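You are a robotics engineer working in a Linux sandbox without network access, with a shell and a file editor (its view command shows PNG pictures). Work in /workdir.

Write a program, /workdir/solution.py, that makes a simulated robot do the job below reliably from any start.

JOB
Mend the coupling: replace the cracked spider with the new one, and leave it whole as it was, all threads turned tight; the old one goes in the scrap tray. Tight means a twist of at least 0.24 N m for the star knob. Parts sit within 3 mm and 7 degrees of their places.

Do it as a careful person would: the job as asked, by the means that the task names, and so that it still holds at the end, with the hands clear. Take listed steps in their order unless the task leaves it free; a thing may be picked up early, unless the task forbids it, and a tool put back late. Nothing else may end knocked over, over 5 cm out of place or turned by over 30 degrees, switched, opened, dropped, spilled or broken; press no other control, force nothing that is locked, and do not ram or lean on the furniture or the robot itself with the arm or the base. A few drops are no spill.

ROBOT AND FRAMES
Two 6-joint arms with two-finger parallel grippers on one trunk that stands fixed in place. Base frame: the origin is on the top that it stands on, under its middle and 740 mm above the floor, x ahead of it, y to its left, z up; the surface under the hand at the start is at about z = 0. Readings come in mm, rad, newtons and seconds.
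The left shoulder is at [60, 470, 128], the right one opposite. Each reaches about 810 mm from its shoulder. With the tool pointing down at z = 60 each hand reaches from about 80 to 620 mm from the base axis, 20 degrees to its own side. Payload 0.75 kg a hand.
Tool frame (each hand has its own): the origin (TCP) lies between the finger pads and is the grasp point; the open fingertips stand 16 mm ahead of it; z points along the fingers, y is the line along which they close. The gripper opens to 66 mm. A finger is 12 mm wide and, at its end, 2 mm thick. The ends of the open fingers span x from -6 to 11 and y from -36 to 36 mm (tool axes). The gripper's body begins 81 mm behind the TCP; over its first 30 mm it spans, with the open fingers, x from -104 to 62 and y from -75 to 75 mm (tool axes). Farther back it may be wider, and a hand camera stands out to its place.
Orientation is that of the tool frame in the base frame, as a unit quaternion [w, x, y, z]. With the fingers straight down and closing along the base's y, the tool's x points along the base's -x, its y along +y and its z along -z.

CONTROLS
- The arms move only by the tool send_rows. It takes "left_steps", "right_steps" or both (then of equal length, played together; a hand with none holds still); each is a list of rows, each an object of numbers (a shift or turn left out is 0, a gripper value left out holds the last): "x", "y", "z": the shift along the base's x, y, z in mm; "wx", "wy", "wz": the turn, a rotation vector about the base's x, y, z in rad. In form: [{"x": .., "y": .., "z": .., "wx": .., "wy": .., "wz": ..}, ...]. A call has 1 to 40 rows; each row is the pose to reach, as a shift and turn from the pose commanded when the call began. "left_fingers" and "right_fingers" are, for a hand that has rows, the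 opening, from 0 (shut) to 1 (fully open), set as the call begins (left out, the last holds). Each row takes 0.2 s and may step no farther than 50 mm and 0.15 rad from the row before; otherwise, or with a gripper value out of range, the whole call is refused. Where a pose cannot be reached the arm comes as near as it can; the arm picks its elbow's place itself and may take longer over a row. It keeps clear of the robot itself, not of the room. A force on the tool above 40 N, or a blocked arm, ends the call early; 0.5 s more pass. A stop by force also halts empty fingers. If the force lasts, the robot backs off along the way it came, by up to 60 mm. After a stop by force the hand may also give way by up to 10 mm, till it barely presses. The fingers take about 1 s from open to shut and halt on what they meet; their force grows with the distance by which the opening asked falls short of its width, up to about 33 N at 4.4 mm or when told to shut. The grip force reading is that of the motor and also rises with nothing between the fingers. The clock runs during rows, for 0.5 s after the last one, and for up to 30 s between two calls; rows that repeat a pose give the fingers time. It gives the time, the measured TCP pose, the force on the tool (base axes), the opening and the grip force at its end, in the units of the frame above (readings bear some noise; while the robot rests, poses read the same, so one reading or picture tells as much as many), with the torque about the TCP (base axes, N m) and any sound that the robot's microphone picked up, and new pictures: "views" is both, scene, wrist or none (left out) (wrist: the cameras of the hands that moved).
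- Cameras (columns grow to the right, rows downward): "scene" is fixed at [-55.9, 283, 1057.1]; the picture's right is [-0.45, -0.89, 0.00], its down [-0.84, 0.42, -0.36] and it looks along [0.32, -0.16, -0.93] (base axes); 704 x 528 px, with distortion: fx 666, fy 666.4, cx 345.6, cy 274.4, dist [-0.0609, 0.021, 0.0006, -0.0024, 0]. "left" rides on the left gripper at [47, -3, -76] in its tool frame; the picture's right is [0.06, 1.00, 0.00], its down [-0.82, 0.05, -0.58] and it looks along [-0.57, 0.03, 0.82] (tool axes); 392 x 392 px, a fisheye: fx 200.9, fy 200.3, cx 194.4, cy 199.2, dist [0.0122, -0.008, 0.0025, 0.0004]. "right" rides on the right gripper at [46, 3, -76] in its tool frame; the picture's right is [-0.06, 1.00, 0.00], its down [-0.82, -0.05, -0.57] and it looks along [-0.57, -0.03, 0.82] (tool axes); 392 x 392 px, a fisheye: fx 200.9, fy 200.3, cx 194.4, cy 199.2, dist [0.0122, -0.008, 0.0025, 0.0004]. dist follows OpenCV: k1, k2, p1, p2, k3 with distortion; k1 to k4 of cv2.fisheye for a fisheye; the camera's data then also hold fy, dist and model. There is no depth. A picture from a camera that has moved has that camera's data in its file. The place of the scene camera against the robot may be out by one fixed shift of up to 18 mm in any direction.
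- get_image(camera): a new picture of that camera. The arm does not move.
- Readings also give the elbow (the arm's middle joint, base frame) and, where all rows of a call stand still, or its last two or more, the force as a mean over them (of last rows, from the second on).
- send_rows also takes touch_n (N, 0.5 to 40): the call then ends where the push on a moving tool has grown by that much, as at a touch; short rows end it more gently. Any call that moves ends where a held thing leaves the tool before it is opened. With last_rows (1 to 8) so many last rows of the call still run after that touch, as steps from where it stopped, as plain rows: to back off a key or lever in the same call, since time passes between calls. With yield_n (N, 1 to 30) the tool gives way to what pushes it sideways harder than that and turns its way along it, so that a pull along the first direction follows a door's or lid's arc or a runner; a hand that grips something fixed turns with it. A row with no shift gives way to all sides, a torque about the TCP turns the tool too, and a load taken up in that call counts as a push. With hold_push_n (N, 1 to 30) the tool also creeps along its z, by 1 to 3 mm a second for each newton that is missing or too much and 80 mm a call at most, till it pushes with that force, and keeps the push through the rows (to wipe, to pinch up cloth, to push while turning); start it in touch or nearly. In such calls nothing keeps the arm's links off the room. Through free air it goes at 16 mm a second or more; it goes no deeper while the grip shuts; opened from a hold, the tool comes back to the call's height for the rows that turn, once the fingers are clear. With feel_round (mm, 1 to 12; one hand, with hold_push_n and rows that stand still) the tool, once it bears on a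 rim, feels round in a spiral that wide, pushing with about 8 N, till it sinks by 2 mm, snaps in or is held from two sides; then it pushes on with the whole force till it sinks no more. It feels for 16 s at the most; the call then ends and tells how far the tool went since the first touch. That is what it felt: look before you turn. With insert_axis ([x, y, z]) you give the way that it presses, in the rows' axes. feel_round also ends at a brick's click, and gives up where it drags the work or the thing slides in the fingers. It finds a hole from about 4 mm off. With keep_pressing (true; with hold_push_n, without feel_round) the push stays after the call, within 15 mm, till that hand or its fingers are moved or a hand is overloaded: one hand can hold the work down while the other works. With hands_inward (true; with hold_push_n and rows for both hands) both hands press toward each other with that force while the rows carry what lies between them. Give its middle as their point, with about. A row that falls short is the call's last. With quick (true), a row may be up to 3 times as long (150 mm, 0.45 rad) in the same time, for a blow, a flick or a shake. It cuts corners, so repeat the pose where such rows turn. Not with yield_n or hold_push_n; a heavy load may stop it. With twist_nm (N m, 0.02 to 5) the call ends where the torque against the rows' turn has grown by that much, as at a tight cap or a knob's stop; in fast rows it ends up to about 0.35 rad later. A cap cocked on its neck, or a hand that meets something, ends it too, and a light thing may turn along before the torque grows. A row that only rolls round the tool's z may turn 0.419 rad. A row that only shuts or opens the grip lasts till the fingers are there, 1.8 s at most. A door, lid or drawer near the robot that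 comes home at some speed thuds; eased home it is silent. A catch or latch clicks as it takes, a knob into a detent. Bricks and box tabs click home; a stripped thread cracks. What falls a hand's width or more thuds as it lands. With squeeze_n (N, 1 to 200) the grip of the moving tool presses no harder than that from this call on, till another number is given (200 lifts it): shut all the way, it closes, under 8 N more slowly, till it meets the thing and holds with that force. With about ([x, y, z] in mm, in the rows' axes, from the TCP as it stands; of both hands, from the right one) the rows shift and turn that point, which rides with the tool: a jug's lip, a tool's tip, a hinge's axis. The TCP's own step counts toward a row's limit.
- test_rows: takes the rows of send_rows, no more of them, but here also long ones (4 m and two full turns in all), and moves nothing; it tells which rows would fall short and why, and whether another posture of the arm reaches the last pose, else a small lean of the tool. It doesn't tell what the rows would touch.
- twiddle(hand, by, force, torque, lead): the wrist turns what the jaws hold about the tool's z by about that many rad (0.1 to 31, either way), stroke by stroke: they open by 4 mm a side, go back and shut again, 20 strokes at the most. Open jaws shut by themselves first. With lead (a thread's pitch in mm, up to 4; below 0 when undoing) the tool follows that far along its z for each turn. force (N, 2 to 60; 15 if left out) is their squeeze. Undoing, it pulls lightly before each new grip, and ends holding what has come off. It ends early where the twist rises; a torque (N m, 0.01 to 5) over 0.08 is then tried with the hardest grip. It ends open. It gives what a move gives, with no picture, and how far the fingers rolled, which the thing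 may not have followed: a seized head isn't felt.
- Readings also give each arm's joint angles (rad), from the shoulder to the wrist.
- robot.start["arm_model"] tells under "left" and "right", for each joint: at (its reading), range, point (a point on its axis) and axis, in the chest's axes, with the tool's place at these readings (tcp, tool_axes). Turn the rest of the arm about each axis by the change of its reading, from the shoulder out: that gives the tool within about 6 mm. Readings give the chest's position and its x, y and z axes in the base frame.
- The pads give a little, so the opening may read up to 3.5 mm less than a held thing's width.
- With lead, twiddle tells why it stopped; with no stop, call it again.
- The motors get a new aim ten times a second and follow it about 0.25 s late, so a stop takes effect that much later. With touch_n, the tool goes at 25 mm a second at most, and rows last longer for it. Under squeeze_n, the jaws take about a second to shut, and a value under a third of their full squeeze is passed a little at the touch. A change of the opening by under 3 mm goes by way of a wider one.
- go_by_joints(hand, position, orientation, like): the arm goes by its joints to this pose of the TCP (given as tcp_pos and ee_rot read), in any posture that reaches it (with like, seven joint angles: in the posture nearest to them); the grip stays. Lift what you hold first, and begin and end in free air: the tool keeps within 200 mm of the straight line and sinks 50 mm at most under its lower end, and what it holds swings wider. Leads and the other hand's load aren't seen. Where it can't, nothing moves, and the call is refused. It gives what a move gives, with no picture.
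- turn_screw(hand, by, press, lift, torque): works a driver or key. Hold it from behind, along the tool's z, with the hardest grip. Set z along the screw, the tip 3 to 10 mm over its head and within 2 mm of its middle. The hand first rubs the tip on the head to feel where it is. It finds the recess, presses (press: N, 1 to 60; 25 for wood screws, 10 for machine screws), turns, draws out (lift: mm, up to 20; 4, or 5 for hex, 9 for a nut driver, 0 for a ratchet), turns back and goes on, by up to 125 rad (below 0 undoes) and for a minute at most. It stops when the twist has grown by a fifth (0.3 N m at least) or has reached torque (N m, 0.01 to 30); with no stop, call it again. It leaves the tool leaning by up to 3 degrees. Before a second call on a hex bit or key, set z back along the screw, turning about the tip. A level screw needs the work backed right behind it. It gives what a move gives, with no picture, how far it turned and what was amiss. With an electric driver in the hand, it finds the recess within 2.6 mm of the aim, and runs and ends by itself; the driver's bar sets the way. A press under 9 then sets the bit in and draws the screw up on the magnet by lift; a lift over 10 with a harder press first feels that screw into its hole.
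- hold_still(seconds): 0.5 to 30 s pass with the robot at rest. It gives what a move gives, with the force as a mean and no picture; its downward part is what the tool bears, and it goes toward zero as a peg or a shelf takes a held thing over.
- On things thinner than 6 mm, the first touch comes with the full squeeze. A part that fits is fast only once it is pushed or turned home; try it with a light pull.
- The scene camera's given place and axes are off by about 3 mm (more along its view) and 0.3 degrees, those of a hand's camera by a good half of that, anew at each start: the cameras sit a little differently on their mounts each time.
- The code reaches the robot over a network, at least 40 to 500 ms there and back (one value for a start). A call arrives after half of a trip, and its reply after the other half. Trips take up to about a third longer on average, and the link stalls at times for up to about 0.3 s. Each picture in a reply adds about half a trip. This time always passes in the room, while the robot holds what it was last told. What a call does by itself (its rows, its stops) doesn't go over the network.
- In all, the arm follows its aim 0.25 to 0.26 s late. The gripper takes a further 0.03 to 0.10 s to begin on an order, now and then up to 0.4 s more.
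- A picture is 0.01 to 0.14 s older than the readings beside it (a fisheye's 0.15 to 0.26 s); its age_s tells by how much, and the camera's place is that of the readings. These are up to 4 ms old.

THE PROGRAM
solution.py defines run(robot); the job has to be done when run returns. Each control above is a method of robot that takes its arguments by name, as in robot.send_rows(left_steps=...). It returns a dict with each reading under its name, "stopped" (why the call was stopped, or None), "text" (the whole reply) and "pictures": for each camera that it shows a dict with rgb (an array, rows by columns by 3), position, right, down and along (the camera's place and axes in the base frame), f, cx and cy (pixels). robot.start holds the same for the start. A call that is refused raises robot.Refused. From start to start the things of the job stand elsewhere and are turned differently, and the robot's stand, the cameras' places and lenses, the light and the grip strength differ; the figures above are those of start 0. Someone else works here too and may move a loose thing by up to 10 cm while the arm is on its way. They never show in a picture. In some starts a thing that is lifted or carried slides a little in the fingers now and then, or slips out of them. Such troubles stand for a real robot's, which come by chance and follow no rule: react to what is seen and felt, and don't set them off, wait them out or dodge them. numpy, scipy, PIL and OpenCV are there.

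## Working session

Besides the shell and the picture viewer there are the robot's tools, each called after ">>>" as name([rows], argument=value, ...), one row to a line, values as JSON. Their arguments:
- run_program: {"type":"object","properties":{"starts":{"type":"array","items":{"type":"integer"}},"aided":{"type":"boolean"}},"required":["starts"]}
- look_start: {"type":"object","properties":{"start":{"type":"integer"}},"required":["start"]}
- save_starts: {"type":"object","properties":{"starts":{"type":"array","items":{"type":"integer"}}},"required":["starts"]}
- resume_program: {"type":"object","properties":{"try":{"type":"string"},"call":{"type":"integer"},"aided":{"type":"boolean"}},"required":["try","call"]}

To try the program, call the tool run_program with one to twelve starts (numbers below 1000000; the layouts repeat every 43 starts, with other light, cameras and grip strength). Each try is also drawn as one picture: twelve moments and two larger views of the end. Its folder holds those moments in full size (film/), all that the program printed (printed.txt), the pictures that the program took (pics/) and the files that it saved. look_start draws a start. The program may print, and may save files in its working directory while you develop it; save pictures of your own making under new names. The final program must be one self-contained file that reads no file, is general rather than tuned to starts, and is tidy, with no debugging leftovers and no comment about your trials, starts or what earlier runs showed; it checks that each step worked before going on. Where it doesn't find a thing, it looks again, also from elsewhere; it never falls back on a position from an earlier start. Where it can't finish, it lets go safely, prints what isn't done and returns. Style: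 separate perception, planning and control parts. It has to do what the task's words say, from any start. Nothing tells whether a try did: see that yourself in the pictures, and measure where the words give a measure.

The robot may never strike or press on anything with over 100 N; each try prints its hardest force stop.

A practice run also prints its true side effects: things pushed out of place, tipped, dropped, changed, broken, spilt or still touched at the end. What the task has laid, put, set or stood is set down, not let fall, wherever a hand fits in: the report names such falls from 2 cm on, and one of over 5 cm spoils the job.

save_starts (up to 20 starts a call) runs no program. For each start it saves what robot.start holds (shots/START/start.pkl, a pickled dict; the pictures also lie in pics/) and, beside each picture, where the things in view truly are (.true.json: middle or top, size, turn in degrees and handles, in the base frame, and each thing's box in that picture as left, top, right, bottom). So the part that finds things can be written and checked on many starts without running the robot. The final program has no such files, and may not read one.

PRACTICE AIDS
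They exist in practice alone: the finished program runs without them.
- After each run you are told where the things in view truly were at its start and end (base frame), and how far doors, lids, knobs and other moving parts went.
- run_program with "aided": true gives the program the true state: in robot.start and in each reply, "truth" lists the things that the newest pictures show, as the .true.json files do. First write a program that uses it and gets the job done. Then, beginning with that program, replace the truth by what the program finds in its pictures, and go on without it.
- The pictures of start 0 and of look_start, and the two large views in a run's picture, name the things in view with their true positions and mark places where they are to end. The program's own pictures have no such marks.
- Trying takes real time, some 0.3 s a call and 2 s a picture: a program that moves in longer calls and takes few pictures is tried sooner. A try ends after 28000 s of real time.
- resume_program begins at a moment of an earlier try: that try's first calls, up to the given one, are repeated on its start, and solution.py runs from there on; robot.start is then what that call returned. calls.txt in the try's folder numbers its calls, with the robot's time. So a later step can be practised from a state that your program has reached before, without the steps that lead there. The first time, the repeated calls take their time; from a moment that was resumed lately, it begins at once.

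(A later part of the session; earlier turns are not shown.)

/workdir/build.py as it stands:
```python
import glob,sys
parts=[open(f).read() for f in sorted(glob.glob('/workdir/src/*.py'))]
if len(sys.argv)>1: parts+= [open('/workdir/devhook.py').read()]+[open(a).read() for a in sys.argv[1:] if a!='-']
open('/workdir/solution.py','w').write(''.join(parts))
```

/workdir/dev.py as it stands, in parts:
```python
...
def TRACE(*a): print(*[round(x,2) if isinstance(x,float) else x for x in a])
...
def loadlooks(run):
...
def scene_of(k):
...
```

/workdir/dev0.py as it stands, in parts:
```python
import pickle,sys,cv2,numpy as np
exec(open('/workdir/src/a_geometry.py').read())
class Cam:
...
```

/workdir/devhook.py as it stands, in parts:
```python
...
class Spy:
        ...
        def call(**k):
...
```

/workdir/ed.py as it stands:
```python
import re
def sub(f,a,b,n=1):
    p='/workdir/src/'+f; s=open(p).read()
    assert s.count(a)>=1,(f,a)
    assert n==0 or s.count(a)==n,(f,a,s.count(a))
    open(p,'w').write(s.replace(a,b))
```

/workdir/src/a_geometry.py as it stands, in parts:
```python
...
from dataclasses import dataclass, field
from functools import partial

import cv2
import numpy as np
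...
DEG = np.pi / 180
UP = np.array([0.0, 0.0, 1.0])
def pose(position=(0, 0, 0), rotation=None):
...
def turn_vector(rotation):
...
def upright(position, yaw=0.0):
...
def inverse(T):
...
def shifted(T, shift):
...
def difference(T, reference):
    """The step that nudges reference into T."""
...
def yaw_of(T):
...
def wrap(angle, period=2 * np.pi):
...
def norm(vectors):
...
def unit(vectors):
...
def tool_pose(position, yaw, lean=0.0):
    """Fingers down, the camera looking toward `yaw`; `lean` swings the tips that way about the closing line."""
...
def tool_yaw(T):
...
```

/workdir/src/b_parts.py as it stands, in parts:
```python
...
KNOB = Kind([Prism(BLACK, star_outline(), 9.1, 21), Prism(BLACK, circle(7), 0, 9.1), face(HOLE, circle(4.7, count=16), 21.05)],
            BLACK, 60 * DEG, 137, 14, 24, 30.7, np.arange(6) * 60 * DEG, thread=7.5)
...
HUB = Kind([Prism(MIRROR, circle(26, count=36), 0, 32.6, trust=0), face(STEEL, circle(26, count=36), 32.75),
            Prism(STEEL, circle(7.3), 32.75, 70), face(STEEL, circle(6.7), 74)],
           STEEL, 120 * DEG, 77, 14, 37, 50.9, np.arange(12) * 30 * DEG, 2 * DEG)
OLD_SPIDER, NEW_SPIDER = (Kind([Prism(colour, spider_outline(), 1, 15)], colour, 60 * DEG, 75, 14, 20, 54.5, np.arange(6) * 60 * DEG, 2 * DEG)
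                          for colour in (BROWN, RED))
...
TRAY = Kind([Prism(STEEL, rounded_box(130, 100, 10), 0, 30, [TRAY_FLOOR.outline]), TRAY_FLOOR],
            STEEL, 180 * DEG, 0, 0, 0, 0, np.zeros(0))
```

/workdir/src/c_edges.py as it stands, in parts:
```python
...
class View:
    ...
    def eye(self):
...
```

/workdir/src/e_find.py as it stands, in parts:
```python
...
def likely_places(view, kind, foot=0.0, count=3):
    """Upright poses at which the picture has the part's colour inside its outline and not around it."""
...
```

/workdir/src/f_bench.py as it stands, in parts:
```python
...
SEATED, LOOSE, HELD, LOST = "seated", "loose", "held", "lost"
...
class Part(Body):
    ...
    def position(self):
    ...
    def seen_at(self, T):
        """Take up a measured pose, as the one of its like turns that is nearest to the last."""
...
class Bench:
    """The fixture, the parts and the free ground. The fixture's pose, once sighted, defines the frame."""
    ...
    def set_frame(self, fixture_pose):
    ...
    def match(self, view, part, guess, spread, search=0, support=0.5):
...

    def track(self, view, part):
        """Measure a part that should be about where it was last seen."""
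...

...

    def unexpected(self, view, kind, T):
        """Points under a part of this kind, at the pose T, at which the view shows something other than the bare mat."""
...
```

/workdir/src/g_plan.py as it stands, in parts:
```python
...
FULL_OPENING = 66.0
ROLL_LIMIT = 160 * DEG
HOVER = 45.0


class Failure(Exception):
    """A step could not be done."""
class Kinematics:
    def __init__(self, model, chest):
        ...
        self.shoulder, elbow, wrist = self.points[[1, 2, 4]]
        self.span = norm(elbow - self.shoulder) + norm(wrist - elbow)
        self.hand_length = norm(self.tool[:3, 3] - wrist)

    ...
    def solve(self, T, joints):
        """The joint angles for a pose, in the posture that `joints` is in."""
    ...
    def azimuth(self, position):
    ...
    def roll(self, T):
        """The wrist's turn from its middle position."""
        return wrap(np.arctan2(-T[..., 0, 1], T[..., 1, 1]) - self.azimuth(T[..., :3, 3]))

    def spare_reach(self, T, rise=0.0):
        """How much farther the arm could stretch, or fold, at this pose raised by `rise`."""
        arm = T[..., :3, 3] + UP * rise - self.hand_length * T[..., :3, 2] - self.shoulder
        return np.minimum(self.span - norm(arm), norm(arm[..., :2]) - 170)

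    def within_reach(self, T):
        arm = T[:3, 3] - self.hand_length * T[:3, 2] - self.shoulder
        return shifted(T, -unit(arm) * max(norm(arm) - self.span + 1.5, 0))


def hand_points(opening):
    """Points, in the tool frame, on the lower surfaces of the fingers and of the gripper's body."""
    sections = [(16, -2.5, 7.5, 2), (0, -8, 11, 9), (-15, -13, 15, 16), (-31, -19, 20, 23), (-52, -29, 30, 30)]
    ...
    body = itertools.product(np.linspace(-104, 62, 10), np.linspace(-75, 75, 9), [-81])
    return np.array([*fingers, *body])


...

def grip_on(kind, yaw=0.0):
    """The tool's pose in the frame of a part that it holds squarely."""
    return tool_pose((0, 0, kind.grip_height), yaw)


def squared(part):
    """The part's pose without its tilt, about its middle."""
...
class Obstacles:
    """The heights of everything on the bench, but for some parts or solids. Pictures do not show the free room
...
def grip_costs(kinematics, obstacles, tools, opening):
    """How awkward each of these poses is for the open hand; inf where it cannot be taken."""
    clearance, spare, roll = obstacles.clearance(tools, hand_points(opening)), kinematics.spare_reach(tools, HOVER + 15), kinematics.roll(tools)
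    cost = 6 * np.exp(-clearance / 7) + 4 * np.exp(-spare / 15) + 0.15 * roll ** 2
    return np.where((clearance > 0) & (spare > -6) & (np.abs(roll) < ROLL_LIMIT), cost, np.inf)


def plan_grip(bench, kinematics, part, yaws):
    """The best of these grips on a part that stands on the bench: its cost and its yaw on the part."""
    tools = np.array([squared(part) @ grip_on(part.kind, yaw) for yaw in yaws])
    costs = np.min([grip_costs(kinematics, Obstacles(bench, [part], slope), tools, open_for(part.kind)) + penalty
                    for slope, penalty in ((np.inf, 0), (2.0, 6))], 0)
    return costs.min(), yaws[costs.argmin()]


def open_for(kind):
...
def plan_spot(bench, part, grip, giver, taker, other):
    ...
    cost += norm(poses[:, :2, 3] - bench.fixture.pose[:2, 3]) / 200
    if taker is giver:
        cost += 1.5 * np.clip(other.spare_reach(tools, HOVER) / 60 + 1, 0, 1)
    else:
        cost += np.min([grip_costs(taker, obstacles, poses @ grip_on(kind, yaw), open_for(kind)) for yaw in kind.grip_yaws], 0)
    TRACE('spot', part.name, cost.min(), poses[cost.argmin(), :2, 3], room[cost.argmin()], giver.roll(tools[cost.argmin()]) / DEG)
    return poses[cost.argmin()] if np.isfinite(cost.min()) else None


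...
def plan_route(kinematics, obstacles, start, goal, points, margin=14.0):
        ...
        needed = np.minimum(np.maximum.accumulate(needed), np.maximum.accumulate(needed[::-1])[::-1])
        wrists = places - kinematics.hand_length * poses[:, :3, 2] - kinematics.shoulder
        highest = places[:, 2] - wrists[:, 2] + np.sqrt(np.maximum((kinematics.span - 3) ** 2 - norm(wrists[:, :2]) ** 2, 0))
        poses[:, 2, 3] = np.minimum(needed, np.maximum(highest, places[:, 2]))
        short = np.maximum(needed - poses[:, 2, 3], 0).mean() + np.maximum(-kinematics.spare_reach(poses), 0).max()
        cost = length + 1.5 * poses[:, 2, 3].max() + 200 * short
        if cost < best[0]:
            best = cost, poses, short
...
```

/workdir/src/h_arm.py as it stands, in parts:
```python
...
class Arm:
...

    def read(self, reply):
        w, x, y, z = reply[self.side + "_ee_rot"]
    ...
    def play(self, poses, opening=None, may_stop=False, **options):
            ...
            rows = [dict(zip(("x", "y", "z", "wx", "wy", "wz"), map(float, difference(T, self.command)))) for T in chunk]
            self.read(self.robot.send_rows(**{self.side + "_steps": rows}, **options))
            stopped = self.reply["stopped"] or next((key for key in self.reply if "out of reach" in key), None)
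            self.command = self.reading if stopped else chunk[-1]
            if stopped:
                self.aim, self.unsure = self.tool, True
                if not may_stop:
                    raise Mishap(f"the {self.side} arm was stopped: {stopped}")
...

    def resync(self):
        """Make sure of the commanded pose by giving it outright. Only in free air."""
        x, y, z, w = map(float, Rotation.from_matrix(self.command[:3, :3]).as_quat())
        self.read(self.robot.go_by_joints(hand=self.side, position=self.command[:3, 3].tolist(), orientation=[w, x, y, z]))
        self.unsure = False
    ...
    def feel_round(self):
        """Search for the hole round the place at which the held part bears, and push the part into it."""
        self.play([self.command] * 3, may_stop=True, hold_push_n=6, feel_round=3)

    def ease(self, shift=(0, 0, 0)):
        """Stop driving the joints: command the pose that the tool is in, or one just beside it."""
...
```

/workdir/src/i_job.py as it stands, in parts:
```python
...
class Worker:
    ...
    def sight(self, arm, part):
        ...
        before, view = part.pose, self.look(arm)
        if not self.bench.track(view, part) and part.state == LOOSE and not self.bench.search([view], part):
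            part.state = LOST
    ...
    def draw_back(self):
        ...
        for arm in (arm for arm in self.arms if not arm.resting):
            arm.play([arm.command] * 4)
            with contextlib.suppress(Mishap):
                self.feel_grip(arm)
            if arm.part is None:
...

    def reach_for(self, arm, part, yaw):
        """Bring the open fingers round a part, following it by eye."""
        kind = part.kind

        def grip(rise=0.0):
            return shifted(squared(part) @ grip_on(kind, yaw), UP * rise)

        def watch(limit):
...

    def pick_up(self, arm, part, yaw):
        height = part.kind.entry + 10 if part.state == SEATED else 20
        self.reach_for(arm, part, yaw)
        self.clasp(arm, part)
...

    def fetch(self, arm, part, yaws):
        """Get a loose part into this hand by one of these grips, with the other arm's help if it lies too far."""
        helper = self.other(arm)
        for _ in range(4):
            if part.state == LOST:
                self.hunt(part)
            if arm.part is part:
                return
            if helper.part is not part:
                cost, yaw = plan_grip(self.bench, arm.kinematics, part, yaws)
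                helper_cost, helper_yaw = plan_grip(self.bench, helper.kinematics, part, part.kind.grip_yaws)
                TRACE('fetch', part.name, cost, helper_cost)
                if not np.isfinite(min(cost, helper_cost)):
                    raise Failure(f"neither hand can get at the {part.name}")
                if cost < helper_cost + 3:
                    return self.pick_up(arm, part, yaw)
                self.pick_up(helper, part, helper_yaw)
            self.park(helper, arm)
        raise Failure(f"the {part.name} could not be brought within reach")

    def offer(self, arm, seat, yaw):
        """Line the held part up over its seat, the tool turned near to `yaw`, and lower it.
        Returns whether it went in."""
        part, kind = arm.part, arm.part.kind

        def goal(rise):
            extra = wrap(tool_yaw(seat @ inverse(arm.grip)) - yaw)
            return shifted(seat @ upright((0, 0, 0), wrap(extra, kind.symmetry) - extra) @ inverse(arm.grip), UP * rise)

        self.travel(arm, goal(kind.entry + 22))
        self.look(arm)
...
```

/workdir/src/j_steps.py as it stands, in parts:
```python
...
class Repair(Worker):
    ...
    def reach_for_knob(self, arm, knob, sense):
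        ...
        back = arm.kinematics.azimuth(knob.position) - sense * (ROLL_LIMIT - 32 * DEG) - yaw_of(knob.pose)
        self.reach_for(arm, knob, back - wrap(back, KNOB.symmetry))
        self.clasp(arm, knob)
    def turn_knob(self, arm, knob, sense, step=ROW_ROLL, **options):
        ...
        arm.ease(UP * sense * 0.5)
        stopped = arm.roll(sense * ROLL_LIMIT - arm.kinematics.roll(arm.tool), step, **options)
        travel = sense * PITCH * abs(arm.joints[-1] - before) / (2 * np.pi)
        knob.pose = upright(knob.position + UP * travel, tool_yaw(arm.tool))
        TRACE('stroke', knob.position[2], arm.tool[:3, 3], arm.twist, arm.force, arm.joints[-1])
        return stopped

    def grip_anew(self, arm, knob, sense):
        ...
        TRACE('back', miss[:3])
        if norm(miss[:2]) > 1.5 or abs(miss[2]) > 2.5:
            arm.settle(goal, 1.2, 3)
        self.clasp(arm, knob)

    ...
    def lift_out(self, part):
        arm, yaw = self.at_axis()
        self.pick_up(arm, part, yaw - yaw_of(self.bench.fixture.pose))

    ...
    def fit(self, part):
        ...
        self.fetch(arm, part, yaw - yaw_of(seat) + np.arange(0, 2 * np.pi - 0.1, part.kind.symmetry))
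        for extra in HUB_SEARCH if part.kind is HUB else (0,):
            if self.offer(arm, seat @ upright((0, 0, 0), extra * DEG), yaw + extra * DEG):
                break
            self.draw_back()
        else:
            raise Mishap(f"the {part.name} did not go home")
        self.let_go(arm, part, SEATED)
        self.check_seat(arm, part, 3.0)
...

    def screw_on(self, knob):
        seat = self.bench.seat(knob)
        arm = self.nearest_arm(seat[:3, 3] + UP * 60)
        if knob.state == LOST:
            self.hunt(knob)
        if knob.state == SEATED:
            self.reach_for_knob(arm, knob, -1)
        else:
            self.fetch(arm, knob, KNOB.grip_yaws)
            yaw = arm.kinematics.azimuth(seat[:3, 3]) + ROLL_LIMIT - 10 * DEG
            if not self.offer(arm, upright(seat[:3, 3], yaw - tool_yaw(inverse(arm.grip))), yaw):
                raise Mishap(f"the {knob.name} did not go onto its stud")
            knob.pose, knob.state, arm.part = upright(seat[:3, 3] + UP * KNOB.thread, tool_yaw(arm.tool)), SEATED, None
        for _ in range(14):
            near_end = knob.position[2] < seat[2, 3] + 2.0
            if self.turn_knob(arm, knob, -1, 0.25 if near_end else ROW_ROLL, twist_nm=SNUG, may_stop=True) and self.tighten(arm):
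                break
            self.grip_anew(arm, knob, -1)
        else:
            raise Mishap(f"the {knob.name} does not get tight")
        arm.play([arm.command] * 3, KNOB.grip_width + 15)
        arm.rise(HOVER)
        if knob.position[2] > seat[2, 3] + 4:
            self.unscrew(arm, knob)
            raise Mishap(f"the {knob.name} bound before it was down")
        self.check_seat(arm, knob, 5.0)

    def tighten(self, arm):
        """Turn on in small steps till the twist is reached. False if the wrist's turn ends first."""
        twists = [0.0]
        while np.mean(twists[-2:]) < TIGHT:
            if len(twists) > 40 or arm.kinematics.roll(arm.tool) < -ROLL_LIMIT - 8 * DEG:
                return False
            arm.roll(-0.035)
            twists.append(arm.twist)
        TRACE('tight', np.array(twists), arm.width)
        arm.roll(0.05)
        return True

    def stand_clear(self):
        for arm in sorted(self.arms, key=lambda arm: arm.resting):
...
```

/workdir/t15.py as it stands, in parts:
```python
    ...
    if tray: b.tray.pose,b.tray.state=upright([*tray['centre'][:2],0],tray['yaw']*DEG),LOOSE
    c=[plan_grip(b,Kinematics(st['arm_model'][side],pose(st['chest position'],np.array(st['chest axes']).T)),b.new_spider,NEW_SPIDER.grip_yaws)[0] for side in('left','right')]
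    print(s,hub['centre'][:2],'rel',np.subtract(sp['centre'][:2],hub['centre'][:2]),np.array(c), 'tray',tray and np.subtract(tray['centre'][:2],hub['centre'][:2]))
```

```bash
cd /workdir && cp -r src bak/src_ctx4 && cat > e1.py <<'E'
from ed import sub
# ---- tracking
s=open('src/f_bench.py').read()
a=s.index("    def track(self, view, part):"); b=s.index("    def unexpected(")
s=s[:a]+'''    def candidates(self, view, part):
        """Fits of a loose part, each with its merit, wherever the view shows its colour and shape."""
        taken = [other for other in self.parts if other is not part and other.state in (SEATED, LOOSE) and other.kind is part.kind]
        for score, place in likely_places(view, part.kind):
            if score > 0.45 and all(norm(place[:2, 3] - other.position[:2]) > 25 for other in taken):
                fit = self.match(view, part, place, [8, 8, 3, DEG, DEG, 15 * DEG], search=6)
                if fit:
                    yield score * fit.support * fit.count ** 0.3, fit

    def track(self, view, part):
        """Measure a part near where it was last seen or, if it is loose and fits poorly there, anywhere in the view."""
        fit = self.match(view, part, part.pose, [6, 6, 2, DEG, DEG, 10 * DEG], search=8, support=0.38)
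        if part.state == LOOSE and (fit is None or fit.support < 0.72):
            better = [(merit, rival) for merit, rival in self.candidates(view, part)
                      if fit is None or rival.support > fit.support + 0.1 and rival.count > fit.count]
            fit = max(better, key=itemgetter(0), default=(0, fit))[1]
        if fit:
            part.seen_at(fit.pose)
        return fit is not None

    def search(self, views, part):
        """Look for a part anywhere on the bench, and in its seat if it was lost there."""
        seat = self.seat(part)
        if part.kind is not TRAY and norm(part.position[:2] - seat[:2, 3]) < 30:
            for view, rise in itertools.product(views, (0, 0.5 * part.kind.entry, part.kind.entry)):
                fit = self.match(view, part, shifted(seat, UP * rise), [2, 2, 5, 0.1, 0.1, 0.2], search=6, support=0.6)
                if fit:
                    part.pose, part.state = fit.pose, SEATED
                    return True
        found = [candidate for view in views for candidate in self.candidates(view, part)]
        if found:
            part.seen_at(max(found, key=itemgetter(0))[1].pose)
            part.state = LOOSE
        return bool(found)

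'''+s[b:]
open('src/f_bench.py','w').write(s)
sub('a_geometry.py',"from functools import partial\n","from functools import partial\nfrom operator import itemgetter\n")
sub('i_job.py',"if not self.bench.track(view, part) and part.state == LOOSE and not self.bench.search([view], part):","if not self.bench.track(view, part) and part.state == LOOSE:")
# ---- leaned grips
sub('g_plan.py',"HOVER = 45.0\n","HOVER = 45.0\nLEANS = np.array([0, -13, 13, -25, 25]) * DEG\n")
sub('g_plan.py','''    """Points, in the tool frame, on the lower surfaces of the fingers and of the gripper's body."""''','''    """Points, in the tool frame, on the fingers and on the gripper's body."""''')
sub('g_plan.py',"    return np.array([*fingers, *body])","    rim = itertools.product(np.linspace(-104, 62, 4), np.linspace(-75, 75, 4), [-150])\n    return np.array([*fingers, *body, *rim])")
sub('g_plan.py','''def grip_on(kind, yaw=0.0):
    """The tool's pose in the frame of a part that it holds squarely."""
    return tool_pose((0, 0, kind.grip_height), yaw)
''','''def grip_on(kind, yaw=0.0, lean=0.0):
    """The tool's pose in the frame of a part that it holds. A lean swings it about the ends of the pads."""
    return tool_pose((0, 0, kind.grip_height - 10 + 5 * abs(lean)), yaw, lean) @ pose((0, 0, -10))
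''')
sub('g_plan.py','''def plan_grip(bench, kinematics, part, yaws):
    """The best of these grips on a part that stands on the bench: its cost and its yaw on the part."""
    tools = np.array([squared(part) @ grip_on(part.kind, yaw) for yaw in yaws])
    costs = np.min([grip_costs(kinematics, Obstacles(bench, [part], slope), tools, open_for(part.kind)) + penalty
                    for slope, penalty in ((np.inf, 0), (2.0, 6))], 0)
    return costs.min(), yaws[costs.argmin()]
''','''def plan_grip(bench, kinematics, part, yaws, leans=(0,)):
    """The best of these grips on a part that stands on the bench: its cost, and the tool's pose in the part's frame."""
    grips = np.array([grip_on(part.kind, yaw, lean) for lean in leans for yaw in yaws])
    costs = np.min([grip_costs(kinematics, Obstacles(bench, [part], slope), squared(part) @ grips, open_for(part.kind)) + penalty
                    for slope, penalty in ((np.inf, 0), (2.0, 6))], 0) + 2 * np.repeat(np.abs(leans), len(yaws))
    return costs.min(), grips[costs.argmin()]
''')
sub('i_job.py','''    def reach_for(self, arm, part, yaw):
        """Bring the open fingers round a part, following it by eye."""
        kind = part.kind

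        def grip(rise=0.0):
            return shifted(squared(part) @ grip_on(kind, yaw), UP * rise)
''','''    def reach_for(self, arm, part, hold):
        """Bring the open fingers round a part, to the pose `hold` in its frame, following it by eye."""
        kind = part.kind

        def grip(rise=0.0):
            return shifted(squared(part) @ hold, UP * rise)
''')
sub('i_job.py','''    def pick_up(self, arm, part, yaw):
        height = part.kind.entry + 10 if part.state == SEATED else 20
        self.reach_for(arm, part, yaw)''','''    def pick_up(self, arm, part, hold):
        height = part.kind.entry + 10 if part.state == SEATED else 20
        self.reach_for(arm, part, hold)''')
s=open('src/i_job.py').read()
a=s.index("    def fetch(self"); b=s.index("    def offer(self")
s=s[:a]+'''    def fetch(self, arm, part, yaws):
        """Get a loose part into this hand, squarely and at one of these yaws. If it lies too far off or too near
        to something for that, either hand first moves it to a better place."""
        for _ in range(5):
            if part.state == LOST:
                self.hunt(part)
            if part.state != HELD:
                cost, hold = plan_grip(self.bench, arm.kinematics, part, yaws)
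                moves = [(*plan_grip(self.bench, mover.kinematics, part, part.kind.grip_yaws, LEANS), mover) for mover in self.arms]
                TRACE('fetch', part.name, cost, [round(float(m[0]), 2) for m in moves])
                cost, hold, hand = min([(cost - 2.5, hold, arm), *moves], key=itemgetter(0))
                if not np.isfinite(cost):
                    raise Failure(f"neither hand can get at the {part.name}")
                self.pick_up(hand, part, hold)
            if arm.part is part and any(norm(turn_vector((arm.grip @ grip_on(part.kind, yaw))[:3, :3])) < 10 * DEG for yaw in yaws):
                return
            self.park(self.holder(part), arm)
        raise Failure(f"the {part.name} could not be brought within reach")

    def put_in(self, arm, trials):
        """Offer the held part with each (seat, yaw) till it goes in. Else set it down, so that it is gripped anew."""
        part = arm.part
        for seat, yaw in trials:
            if self.offer(arm, seat, yaw):
                return
            self.draw_back()
        self.park(arm)
        raise Mishap(f"the {part.name} did not go home")

'''+s[b:]
open('src/i_job.py','w').write(s)
sub('i_job.py',"            arm.play([arm.command] * 4)\n","            arm.play([arm.command] * 4)\n            arm.unsure = True\n")
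# ---- arm
sub('h_arm.py',"hold_push_n=6, feel_round=3)\n","hold_push_n=6, feel_round=3)\n        self.lose_command()\n")
sub('h_arm.py','''            self.read(self.robot.send_rows(**{self.side + "_steps": rows}, **options))
            stopped = self.reply["stopped"] or next((key for key in self.reply if "out of reach" in key), None)
            self.command = self.reading if stopped else chunk[-1]
            if stopped:
                self.aim, self.unsure = self.tool, True
''','''            self.call(self.robot.send_rows, **{self.side + "_steps": rows}, **options)
            self.command = chunk[-1]
            stopped = self.reply["stopped"] or next((key for key in self.reply if "out of reach" in key), None)
            if stopped:
                self.lose_command()
''')
sub('h_arm.py','''    def resync(self):''','''    def lose_command(self):
        """The robot has changed its command by itself, to about where the tool is."""
        self.command, self.aim, self.unsure = self.reading, self.tool, True

    def resync(self):''')
sub('h_arm.py','''        self.read(self.robot.go_by_joints(hand=self.side, position=self.command[:3, 3].tolist(), orientation=[w, x, y, z]))''','''        self.call(self.robot.go_by_joints, hand=self.side, position=self.command[:3, 3].tolist(), orientation=[w, x, y, z])''')
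sub('h_arm.py','''    def read(self, reply):''','''    def call(self, control, **arguments):
        try:
            self.read(control(**arguments))
        except self.robot.Refused as refusal:
            raise Mishap(f"a move of the {self.side} arm was refused: {refusal}") from refusal

    def read(self, reply):''')
# ---- steps
sub('j_steps.py',"self.reach_for(arm, knob, back - wrap(back, KNOB.symmetry))","self.reach_for(arm, knob, grip_on(KNOB, back - wrap(back, KNOB.symmetry)))")
sub('j_steps.py',"self.pick_up(arm, part, yaw - yaw_of(self.bench.fixture.pose))","self.pick_up(arm, part, grip_on(part.kind, yaw - yaw_of(self.bench.fixture.pose)))")
sub('j_steps.py','''        if norm(miss[:2]) > 1.5 or abs(miss[2]) > 2.5:
            arm.settle(goal, 1.2, 3)
''','''        if 1.5 < max(norm(miss[:2]), 0.6 * abs(miss[2])) < 10:
            arm.settle(goal, 1.2, 3)
        if norm(difference(goal, arm.tool)[:3]) > 4.5:
            raise Mishap(f"the hand has strayed from the {knob.name}")
''')
sub('j_steps.py','''        stopped = arm.roll(sense * ROLL_LIMIT''','''        arm.roll(sense * ROLL_LIMIT''')
sub('j_steps.py','''arm.joints[-1])
        return stopped
''','''arm.joints[-1])
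''')
sub('j_steps.py','''        for extra in HUB_SEARCH if part.kind is HUB else (0,):
            if self.offer(arm, seat @ upright((0, 0, 0), extra * DEG), yaw + extra * DEG):
                break
            self.draw_back()
        else:
            raise Mishap(f"the {part.name} did not go home")
''','''        extras = np.multiply(HUB_SEARCH if part.kind is HUB else (0, 0), DEG)
        self.put_in(arm, [(seat @ upright((0, 0, 0), extra), yaw + extra) for extra in extras])
''')
s=open('src/j_steps.py').read()
a=s.index("    def screw_on(self"); b=s.index("    def stand_clear(self")
s=s[:a]+'''    def screw_on(self, knob):
        seat = self.bench.seat(knob)
        arm = self.nearest_arm(seat[:3, 3] + UP * 60)
        if knob.state == LOST:
            self.hunt(knob)
        if knob.state != SEATED:
            self.fetch(arm, knob, KNOB.grip_yaws)
            yaw = arm.kinematics.azimuth(seat[:3, 3]) + ROLL_LIMIT - 10 * DEG
            self.put_in(arm, [(upright(seat[:3, 3], yaw - tool_yaw(inverse(arm.grip))), yaw)] * 2)
            knob.pose, knob.state, arm.part = upright(seat[:3, 3] + UP * KNOB.thread, tool_yaw(arm.tool)), SEATED, None
            self.run_down(arm, knob)
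        for _ in range(5):
            self.reach_for_knob(arm, knob, -1)
            if self.tighten(arm, knob):
                break
            self.run_down(arm, knob)
        else:
            raise Mishap(f"the {knob.name} does not get tight")
        self.leave_knob(arm)
        if knob.position[2] > seat[2, 3] + 4:
            self.unscrew(arm, knob)
            raise Mishap(f"the {knob.name} bound before it was down")
        self.check_seat(arm, knob, 5.0)

    def run_down(self, arm, knob):
        """Turn the knob on till its twist rises, or the hand must be placed anew, and leave it."""
        for _ in range(12):
            near_end = knob.position[2] < KNOB.seat_height + 2.0
            self.turn_knob(arm, knob, -1, 0.25 if near_end else ROW_ROLL, twist_nm=SNUG, may_stop=True)
            if arm.unsure:
                break
            self.grip_anew(arm, knob, -1)
        self.leave_knob(arm)

    def tighten(self, arm, knob):
        """Turn on in small steps till the twist is reached. False if the knob still runs freely."""
        arm.ease()
        twists = [0.0]
        while np.mean(twists[-2:]) < TIGHT and len(twists) < (40 if twists[-1] > SNUG else 12):
            arm.roll(-0.035)
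            twists.append(arm.twist)
        TRACE('tight', np.array(twists), arm.width, knob.position[2], arm.tool[2, 3], arm.force)
        arm.roll(0.05)
        knob.pose = upright(knob.position, tool_yaw(arm.tool))
        return np.mean(twists[-2:]) >= TIGHT

    def leave_knob(self, arm):
        arm.play([arm.command] * 3, KNOB.grip_width + 15)
        arm.rise(HOVER)

'''+s[b:]
open('src/j_steps.py','w').write(s)
E
python3 e1.py && sed -i "s/c=\[plan_grip(b,Kinematics(st\['arm_model'\]\[side\],pose(st\['chest position'\],np.array(st\['chest axes'\]).T)),b.new_spider,NEW_SPIDER.grip_yaws)\[0\] for side in('left','right')\]/c=[plan_grip(b,Kinematics(st['arm_model'][side],pose(st['chest position'],np.array(st['chest axes']).T)),b.new_spider,NEW_SPIDER.grip_yaws,le)[0] for le in ((0,),LEANS) for side in('left','right')]/" t15.py && python3 t15.py | awk '$1==25||$1==39||$1==23||$1==38||$1==7||$1==29' | cut -c1-80; grep -h -E "^\[[0-9]+\] back" runs/016*/trace.txt | python3 -c "
import sys,re,numpy as np
v=np.array([[float(x) for x in l.split('[')[2].split(']')[0].split()] for l in sys.stdin]); print(len(v),np.percentile(np.hypot(v[:,0],v[:,1]),[50,90,97,99]),np.percentile(v[:,2],[1,10,50,90,97]))"
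```

```text
7 [295.0, -50.0] rel [-88.  47.] [1.87 1.64 1.65 1.64] tray [ 100. -250.]
23 [295.0, 100.0] rel [ -38. -141.] [3.76 3.48 3.76 2.09] tray None
25 [295.0, 100.0] rel [ -13. -133.] [ inf  inf 5.52  inf] tray [ 100. -250.]
29 [295.0, 0.0] rel [ 25. 161.] [1.15  inf 1.09  inf] tray [ 100. -250.]
38 [245.0, 50.0] rel [-34. 156.] [3.47  inf 1.12  inf] tray None
39 [245.0, -50.0] rel [-37. 135.] [ inf  inf 4.28  inf] tray [ 100. -250.]
331 [1.12178429 2.19200821 3.81642926 7.84224428] [-4.335 -2.76  -0.62   1.44   2.861]
```

```bash
cd /workdir && cat > t17.py <<'E'
from dev import *
for s in (25,39):
    T=[]
    for f in glob.glob(f'shots/{s}/pics/*.true.json'):
        d=json.load(open(f)); T+= d if isinstance(d,list) else d['things']
    g=lambda n:next((t for t in T if t['name']==n and 'centre' in t),None)
    sp,hub,tray=g('new spider'),g('upper hub') or g('bearing bridge'),g('scrap tray')
    st=pickle.load(open(f'shots/{s}/start.pkl','rb'))
    b=Bench(); b.set_frame(upright([*hub['centre'][:2],0],-90*DEG)); b.ground.height[:]=0
    for p in b.parts: p.state=LOST
    b.new_spider.pose,b.new_spider.state=upright([*sp['centre'][:2],0],(sp['yaw'])*DEG),LOOSE
    if tray: b.tray.pose,b.tray.state=upright([*tray['centre'][:2],0],tray['yaw']*DEG),LOOSE
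    ob=Obstacles(b,[b.new_spider]); print(s,sp['centre'],sp['yaw'])
    for side in('left','right'):
        K=Kinematics(st['arm_model'][side],pose(st['chest position'],np.array(st['chest axes']).T))
        for le in (-35,-25,-13,0,13,25,35):
            tools=b.new_spider.pose@np.array([grip_on(NEW_SPIDER,y,le*DEG) for y in NEW_SPIDER.grip_yaws])
            P=hand_points(66)
            print(side,le,'yaw',np.round([tool_yaw(t)/DEG for t in tools]) if le==0 else '','fing',ob.clearance(tools,P[:40]).round(),'body',ob.clearance(tools,P[40:]).round(),'spare',K.spare_reach(tools,60).round())
E
python3 t17.py
```

```text
25 [282.0, -33.0, 8.0] 75.0
left -35 yaw  fing [16.  0.  0. 20.  4.  0.] body [ 0.  0. 20. 17.  0.  0.] spare [129. 151.  49. -53. -68.  14.]
left -25 yaw  fing [16.  0.  0. 12.  0.  0.] body [ 0.  0.  4. 33.  4.  0.] spare [104. 119.  46. -30. -41.  20.]
left -13 yaw  fing [17.  0.  0. 12.  0.  0.] body [ 0.  0.  0. 12.  4.  0.] spare [71. 79. 42.  0. -6. 28.]
left 0 yaw [  75.  135. -165. -105.  -45.   15.] fing [16.  4.  0. 12.  0.  0.] body [0. 0. 0. 0. 0. 0.] spare [35. 35. 35. 35. 35. 35.]
left 13 yaw  fing [16.  0.  0. 13.  0.  0.] body [0. 0. 0. 0. 0. 0.] spare [ 0. -6. 28. 71. 79. 42.]
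left 25 yaw  fing [16.  0.  0. 13.  0.  0.] body [0. 0. 0. 0. 0. 0.] spare [-30. -41.  20. 104. 119.  46.]
left 35 yaw  fing [16.  0.  0. 13.  0.  0.] body [20.  4.  0.  0.  0.  0.] spare [-53. -68.  14. 129. 151.  49.]
right -35 yaw  fing [16.  0.  0. 20.  4.  0.] body [ 0.  0. 20. 17.  0.  0.] spare [-14.  54. 171. 203. 125.  17.]
right -25 yaw  fing [16.  0.  0. 12.  0.  0.] body [ 0.  0.  4. 33.  4.  0.] spare [ 13.  65. 150. 180. 117.  37.]
right -13 yaw  fing [17.  0.  0. 12.  0.  0.] body [ 0.  0.  0. 12.  4.  0.] spare [ 50.  78. 123. 138. 106.  63.]
right 0 yaw [  75.  135. -165. -105.  -45.   15.] fing [16.  4.  0. 12.  0.  0.] body [0. 0. 0. 0. 0. 0.] spare [93. 93. 93. 93. 93. 93.]
right 13 yaw  fing [16.  0.  0. 13.  0.  0.] body [0. 0. 0. 0. 0. 0.] spare [138. 106.  63.  50.  78. 123.]
right 25 yaw  fing [16.  0.  0. 13.  0.  0.] body [0. 0. 0. 0. 0. 0.] spare [180. 117.  37.  13.  65. 150.]
right 35 yaw  fing [16.  0.  0. 13.  0.  0.] body [20.  4.  0.  0.  0.  0.] spare [203. 125.  17. -14.  54. 171.]
39 [208.0, 85.0, 8.0] 93.0
left -35 yaw  fing [26.  0.  0.  0.  0.  0.] body [52. 53.  0.  0.  0.  0.] spare [130. 163. 138.  65.  85. 185.]
left -25 yaw  fing [20.  0.  0.  0.  0.  0.] body [33. 32.  0.  0.  0.  0.] spare [159. 181. 147.  91. 106. 181.]
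left -13 yaw  fing [23.  0.  0.  8.  0.  0.] body [13.  9.  0.  0.  0.  0.] spare [198. 200. 156. 125. 134. 175.]
left 0 yaw [  93.  153. -147.  -87.  -27.   33.] fing [20.  0.  0. 20.  0.  0.] body [0. 0. 0. 0. 0. 0.] spare [167. 167. 167. 167. 167. 167.]
left 13 yaw  fing [ 8.  0.  0. 26.  0.  0.] body [0. 0. 0. 0. 0. 0.] spare [125. 134. 175. 198. 200. 156.]
left 25 yaw  fing [ 0.  0.  0. 24.  0.  0.] body [0. 0. 0. 4. 0. 0.] spare [ 91. 106. 181. 159. 181. 147.]
left 35 yaw  fing [ 0.  0.  0. 23.  0.  0.] body [ 0.  0.  0. 26. 22.  0.] spare [ 65.  85. 185. 130. 163. 138.]
right -35 yaw  fing [26.  0.  0.  0.  0.  0.] body [52. 53.  0.  0.  0.  0.] spare [-94. -16. 100. 130.  32. -73.]
right -25 yaw  fing [20.  0.  0.  0.  0.  0.] body [33. 32.  0.  0.  0.  0.] spare [-67.  -8.  76.  97.  27. -51.]
right -13 yaw  fing [23.  0.  0.  8.  0.  0.] body [13.  9.  0.  0.  0.  0.] spare [-31.   1.  46.  56.  20. -22.]
right 0 yaw [  93.  153. -147.  -87.  -27.   33.] fing [20.  0.  0. 20.  0.  0.] body [0. 0. 0. 0. 0. 0.] spare [12. 12. 12. 12. 12. 12.]
right 13 yaw  fing [ 8.  0.  0. 26.  0.  0.] body [0. 0. 0. 0. 0. 0.] spare [ 56.  20. -22. -31.   1.  46.]
right 25 yaw  fing [ 0.  0.  0. 24.  0.  0.] body [0. 0. 0. 4. 0. 0.] spare [ 97.  27. -51. -67.  -8.  76.]
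right 35 yaw  fing [ 0.  0.  0. 23.  0.  0.] body [ 0.  0.  0. 26. 22.  0.] spare [130.  32. -73. -94. -16. 100.]
```

```bash
cd /workdir && cat > t18.py <<'E'
from dev import *
st=pickle.load(open(f'shots/25/start.pkl','rb'))
K=Kinematics(st['arm_model']['left'],pose(st['chest position'],np.array(st['chest axes']).T))
print(K.points,K.axes,K.rest,K.tool,sep='\n'); print(unit(K.points[4]-K.points[2]),norm(K.points[2]-K.points[1]),norm(K.points[4]-K.points[2]))
j0=np.array(st['left_joint angles'])[K.moving]
for pos in ((282,-33,20),(282,100,20),(282,100,200),(208,285,20),(208,285,200),(150,330,60)):
    for yaw,le in ((-60,0),(-60,-35),(30,35),(120,35),(100,25)):
        T=tool_pose(pos,yaw*DEG,le*DEG); j=K.solve(T,np.r_[j0[:5],-K.roll(T)]); print(pos,yaw,le,j,'roll',round(K.roll(T),2),round(K.spare_reach(T)))
E
python3 t18.py
```

```text
[[ 59.81 470.02  80.  ]
 [ 59.81 470.02 128.  ]
 [125.84 391.05 416.  ]
 [248.1  244.9  477.  ]
 [309.23 171.82 507.5 ]
 [308.33 172.92 402.7 ]]
[[ 0.    0.   -1.  ]
 [ 0.77  0.64  0.  ]
 [ 0.77  0.64  0.  ]
 [-0.61  0.73 -0.3 ]
 [ 0.77  0.64  0.  ]
 [ 0.01 -0.01  1.  ]]
[ 0.87  0.15  1.11 -0.    1.89  0.87]
[[ -1.     0.    -0.01 307.63]
 [  0.     1.     0.01 173.92]
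 [  0.01   0.01  -1.   307.8 ]
 [  0.     0.     0.     1.  ]]
[ 0.61 -0.73  0.3 ] 305.84473462121264 300.10605303895625
(282, -33, 20) -60 0 [1.16 0.81 1.   0.   1.33 0.11] roll 0.11 48
(282, -33, 20) -60 -35 [ 1.14  1.4  -0.02  0.06  2.37  0.11] roll 0.11 -60
(282, -33, 20) 30 35 [ 1.35  0.97  0.82 -0.58  1.56  1.95] roll 1.68 30
(282, -33, 20) 120 35 [ 1.14  1.4  -0.02  0.06  2.37 -3.03] roll -3.03 -60
(282, -33, 20) 100 25 [ 1.19  1.29  0.13 -0.1   2.14  2.9 ] roll 2.9 -30
(282, 100, 20) -60 0 [ 1.03  0.42  1.71 -0.    1.02 -0.02] roll -0.02 165
(282, 100, 20) -60 -35 [ 1.03  0.84  1.07 -0.01  1.84 -0.01] roll -0.02 57
(282, 100, 20) 30 35 [ 1.29  0.52  1.67 -0.64  1.2   2.13] roll 1.55 158
(282, 100, 20) 120 35 [ 1.03  0.84  1.07 -0.01  1.84  3.13] roll 3.12 57
(282, 100, 20) 100 25 [ 1.09  0.69  1.3  -0.13  1.57  2.86] roll 2.78 89
(282, 100, 200) -60 0 [ 1.03  0.25  1.34 -0.    1.56 -0.02] roll -0.02 96
(282, 100, 200) -60 -35 [ 1.03  0.78  0.58 -0.01  2.4  -0.02] roll -0.02 11
(282, 100, 200) 30 35 [ 1.29  0.3   1.38 -0.59  1.62  1.83] roll 1.55 103
(282, 100, 200) 120 35 [ 1.03  0.78  0.58 -0.01  2.39  3.12] roll 3.12 11
(282, 100, 200) 100 25 [ 1.09  0.57  0.88 -0.15  2.1   2.79] roll 2.78 35
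(208, 285, 20) -60 0 [ 0.9  -0.11  2.47 -0.    0.78 -0.15] roll -0.15 67
(208, 285, 20) -60 -35 [ 0.95  0.29  2.09 -0.06  1.38 -0.07] roll -0.15 181
(208, 285, 20) 30 35 [ 1.37  0.03  2.47 -0.71  0.98  2.4 ] roll 1.42 77
(208, 285, 20) 120 35 [ 0.95  0.29  2.09 -0.06  1.38  3.07] roll 2.99 181
(208, 285, 20) 100 25 [ 1.03  0.15  2.22 -0.17  1.19  2.86] roll 2.64 144
(208, 285, 200) -60 0 [ 0.9  -0.4   2.06 -0.    1.48 -0.15] roll -0.15 67
(208, 285, 200) -60 -35 [ 0.95 -0.01  1.79 -0.06  1.96 -0.11] roll -0.15 181
(208, 285, 200) 30 35 [ 1.37 -0.34  2.14 -0.57  1.57  1.96] roll 1.42 77
(208, 285, 200) 120 35 [ 0.95 -0.01  1.79 -0.06  1.96  3.03] roll 2.99 181
(208, 285, 200) 100 25 [ 1.03 -0.14  1.88 -0.16  1.8   2.76] roll 2.64 144
(150, 330, 60) -60 0 [ 1.   -0.48  2.62 -0.    1.   -0.05] roll -0.05 -3
(150, 330, 60) -60 -35 [ 1.02  0.01  2.31 -0.02  1.43 -0.02] roll -0.05 111
(150, 330, 60) 30 35 [ 1.62 -0.25  2.6  -0.54  1.21  2.44] roll 1.52 28
(150, 330, 60) 120 35 [ 1.02  0.    2.31 -0.02  1.43  3.12] roll 3.09 111
(150, 330, 60) 100 25 [ 1.13 -0.14  2.41 -0.11  1.3   2.93] roll 2.74 77
```

```bash
cd /workdir && cat > e2.py <<'E'
from ed import sub
sub('g_plan.py',"LEANS = np.array([0, -13, 13, -25, 25]) * DEG","LEANS = np.array([0, -12, 12, -20, 20, -28, 28, -35, 35]) * DEG")
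sub('g_plan.py',"ROLL_LIMIT = 160 * DEG","ROLL_LIMIT, BEND_LIMIT = 160 * DEG, 122 * DEG")
sub('g_plan.py','''        self.span = norm(elbow - self.shoulder) + norm(wrist - elbow)
        self.hand_length = norm(self.tool[:3, 3] - wrist)''','''        self.upper_arm, self.forearm, self.hand_length = norm(np.diff([self.shoulder, elbow, wrist, self.tool[:3, 3]], axis=0))
        self.span = self.upper_arm + self.forearm''')
sub('g_plan.py','''        """The wrist's turn from its middle position."""
        return wrap(np.arctan2(-T[..., 0, 1], T[..., 1, 1]) - self.azimuth(T[..., :3, 3]))
''','''        """The wrist's turn from its middle position, for a tool that points down."""
        return wrap(np.arctan2(-T[..., 0, 1], T[..., 1, 1]) - self.azimuth(T[..., :3, 3]))

    def wrist(self, T, rise=0.0):
        """Where the wrist is, from the shoulder, with the tool at this pose raised by `rise`."""
        return T[..., :3, 3] + UP * rise - self.hand_length * T[..., :3, 2] - self.shoulder

    def wrist_angles(self, T, rise=0.0):
        """The wrist's bend and turn, for a tool that leans."""
        wrist = self.wrist(T, rise)
        length = norm(wrist)[..., None]
        cosine = (length ** 2 + self.forearm ** 2 - self.upper_arm ** 2) / (2 * length * self.forearm)
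        slope = np.arcsin(wrist[..., 2:] / length) - np.arccos(np.clip(cosine, -1, 1))
        x, y, z = np.einsum("...i,...ij->j...", unit(wrist * [1, 1, 0]) * np.cos(slope) + UP * np.sin(slope), T[..., :3, :3])
        return np.arctan2(np.hypot(x, y), z), np.arctan2(-y, -x)
''')
sub('g_plan.py','''        arm = T[..., :3, 3] + UP * rise - self.hand_length * T[..., :3, 2] - self.shoulder
        return np.minimum(self.span - norm(arm), norm(arm[..., :2]) - 170)''','''        wrist = self.wrist(T, rise)
        return np.minimum(self.span - norm(wrist), norm(wrist[..., :2]) - 170)''')
sub('g_plan.py','''        arm = T[:3, 3] - self.hand_length * T[:3, 2] - self.shoulder
        return shifted(T, -unit(arm) * max(norm(arm) - self.span + 1.5, 0))''','''        wrist = self.wrist(T)
        return shifted(T, -unit(wrist) * max(norm(wrist) - self.span + 1.5, 0))''')
sub('g_plan.py','''    clearance, spare, roll = obstacles.clearance(tools, hand_points(opening)), kinematics.spare_reach(tools, HOVER + 15), kinematics.roll(tools)
''','''    clearance, spare = obstacles.clearance(tools, hand_points(opening)), kinematics.spare_reach(tools, HOVER + 15)
    bend, roll = kinematics.wrist_angles(tools, HOVER + 15)
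    roll = np.maximum(np.abs(roll), np.abs(kinematics.roll(tools)))
''')
sub('g_plan.py',"(np.abs(roll) < ROLL_LIMIT), cost","(roll < ROLL_LIMIT) & (bend < BEND_LIMIT), cost")
sub('g_plan.py',"        wrists = places - kinematics.hand_length * poses[:, :3, 2] - kinematics.shoulder\n","        wrists = kinematics.wrist(poses)\n")
sub('g_plan.py',"        cost = length + 1.5 * poses[:, 2, 3].max() + 200 * short\n","        short += 100 * max(kinematics.wrist_angles(poses)[0].max() - BEND_LIMIT, 0)\n        cost = length + 1.5 * poses[:, 2, 3].max() + 200 * short\n")
E
python3 e2.py && sed -i "s/'roll',round(K.roll(T),2)/np.array(K.wrist_angles(T))/" t18.py && python3 t18.py | tail -8 && python3 t15.py | awk '$1==25||$1==39||$1==23||$1==38||$1==7||$1==29' | cut -c1-80
cat > t19.py <<'E'
from dev import *
st=pickle.load(open(f'shots/25/start.pkl','rb'))
Ks=[Kinematics(st['arm_model'][s],pose(st['chest position'],np.array(st['chest axes']).T)) for s in('left','right')]
rng=np.random.default_rng(0)
for F in ((295,100),(245,-50),(195,-50),(295,0)):
  for kind in (NEW_SPIDER,KNOB,HUB):
    b=Bench(); b.set_frame(upright([*F,0],-90*DEG)); b.ground.height[:]=0
    for p in b.parts: p.state=LOST
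    part=Part('x',kind); part.state=LOOSE; ob=Obstacles(b); bad=[];n=0
    while n<150:
        xy=rng.uniform(-1,1,2)*[130,175]; d=np.hypot(*np.maximum(np.abs(xy)-[60,105],0))
        if not kind.radius<d<kind.radius+15: continue
        n+=1; part.pose=upright([*(xy+F),0],rng.uniform(0,6.3))
        grips=np.array([grip_on(kind,y,l) for l in LEANS for y in kind.grip_yaws])
        c=min(grip_costs(K,ob,part.pose@grips,open_for(kind)).min() for K in Ks)
        if c>100: bad.append(xy.round())
    print(F,kind.colour,len(bad),np.array(bad[:4]).tolist())
E
python3 t19.py
```

```text
(208, 285, 200) 30 35 [ 1.37 -0.34  2.14 -0.57  1.57  1.96] [1.57 1.96] 77
(208, 285, 200) 120 35 [ 0.95 -0.01  1.79 -0.06  1.96  3.03] [1.96 3.03] 181
(208, 285, 200) 100 25 [ 1.03 -0.14  1.88 -0.16  1.8   2.76] [1.8  2.77] 144
(150, 330, 60) -60 0 [ 1.   -0.48  2.62 -0.    1.   -0.05] [ 1.   -0.05] -3
(150, 330, 60) -60 -35 [ 1.02  0.01  2.31 -0.02  1.43 -0.02] [ 1.43 -0.02] 111
(150, 330, 60) 30 35 [ 1.62 -0.25  2.6  -0.54  1.21  2.44] [1.21 2.44] 28
(150, 330, 60) 120 35 [ 1.02  0.    2.31 -0.02  1.43  3.12] [1.43 3.12] 111
(150, 330, 60) 100 25 [ 1.13 -0.14  2.41 -0.11  1.3   2.93] [1.3  2.93] 77
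7 [295.0, -50.0] rel [-88.  47.] [1.87 1.64 1.87 1.64] tray [ 100. -250.]
23 [295.0, 100.0] rel [ -38. -141.] [3.76 3.48 3.76 1.44] tray None
25 [295.0, 100.0] rel [ -13. -133.] [ inf  inf 5.69 1.88] tray [ 100. -250.]
29 [295.0, 0.0] rel [ 25. 161.] [1.15  inf 1.05  inf] tray [ 100. -250.]
38 [245.0, 50.0] rel [-34. 156.] [3.47  inf 1.36  inf] tray None
39 [245.0, -50.0] rel [-37. 135.] [ inf  inf 1.58  inf] tray [ 100. -250.]
(295, 100) 7 0 []
(295, 100) 5 0 []
(295, 100) 3 0 []
(245, -50) 7 0 []
(245, -50) 5 0 []
(245, -50) 3 0 []
(195, -50) 7 0 []
(195, -50) 5 0 []
(195, -50) 3 0 []
(295, 0) 7 0 []
(295, 0) 5 0 []
(295, 0) 3 0 []
```

```bash
cd /workdir && cat > e3.py <<'E'
from ed import sub
sub('g_plan.py','''    if taker is giver:
        cost += 1.5 * np.clip(other.spare_reach(tools, HOVER) / 60 + 1, 0, 1)
    else:
        cost += np.min([grip_costs(taker, obstacles, poses @ grip_on(kind, yaw), open_for(kind)) for yaw in kind.grip_yaws], 0)
''','''    if taker is giver:
        cost += 1.5 * np.clip(other.spare_reach(tools, HOVER) / 60 + 1, 0, 1)
    if taker is not giver or grip[2, 2] > -np.cos(8 * DEG):
        cost += np.min([grip_costs(taker, obstacles, poses @ grip_on(kind, yaw), open_for(kind)) for yaw in kind.grip_yaws], 0)
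''')
E
python3 e3.py && python3 build.py - && python3 -m py_compile solution.py && cat > t20.py <<'E'
from dev import *
for k in loadlooks('016_start24'):
    if k['call'] in (325,330):
        v,b,P=scene_of(k); P['bridge'].pose=upright([254.5,296.15,1.6],-90.4*DEG); t=time.time(); print(b.track(v,P['bridge']),P['bridge'].position,time.time()-t)
E
python3 t20.py; cp solution.py bak/sol017.py
```

```text
match bridge 102 0.46 [254.15 302.48   1.68] -90.59 0.22
match bridge 167 0.95 [254.66 351.76   1.76] 89.38 0.42
True [254.66 351.76   1.76] 0.2629992961883545
match bridge 131 0.51 [253.86 304.76   1.28] -90.66 0.33
match bridge 206 0.97 [254.35 351.49   1.51] 89.33 0.48
True [254.35 351.49   1.51] 0.17244720458984375
```

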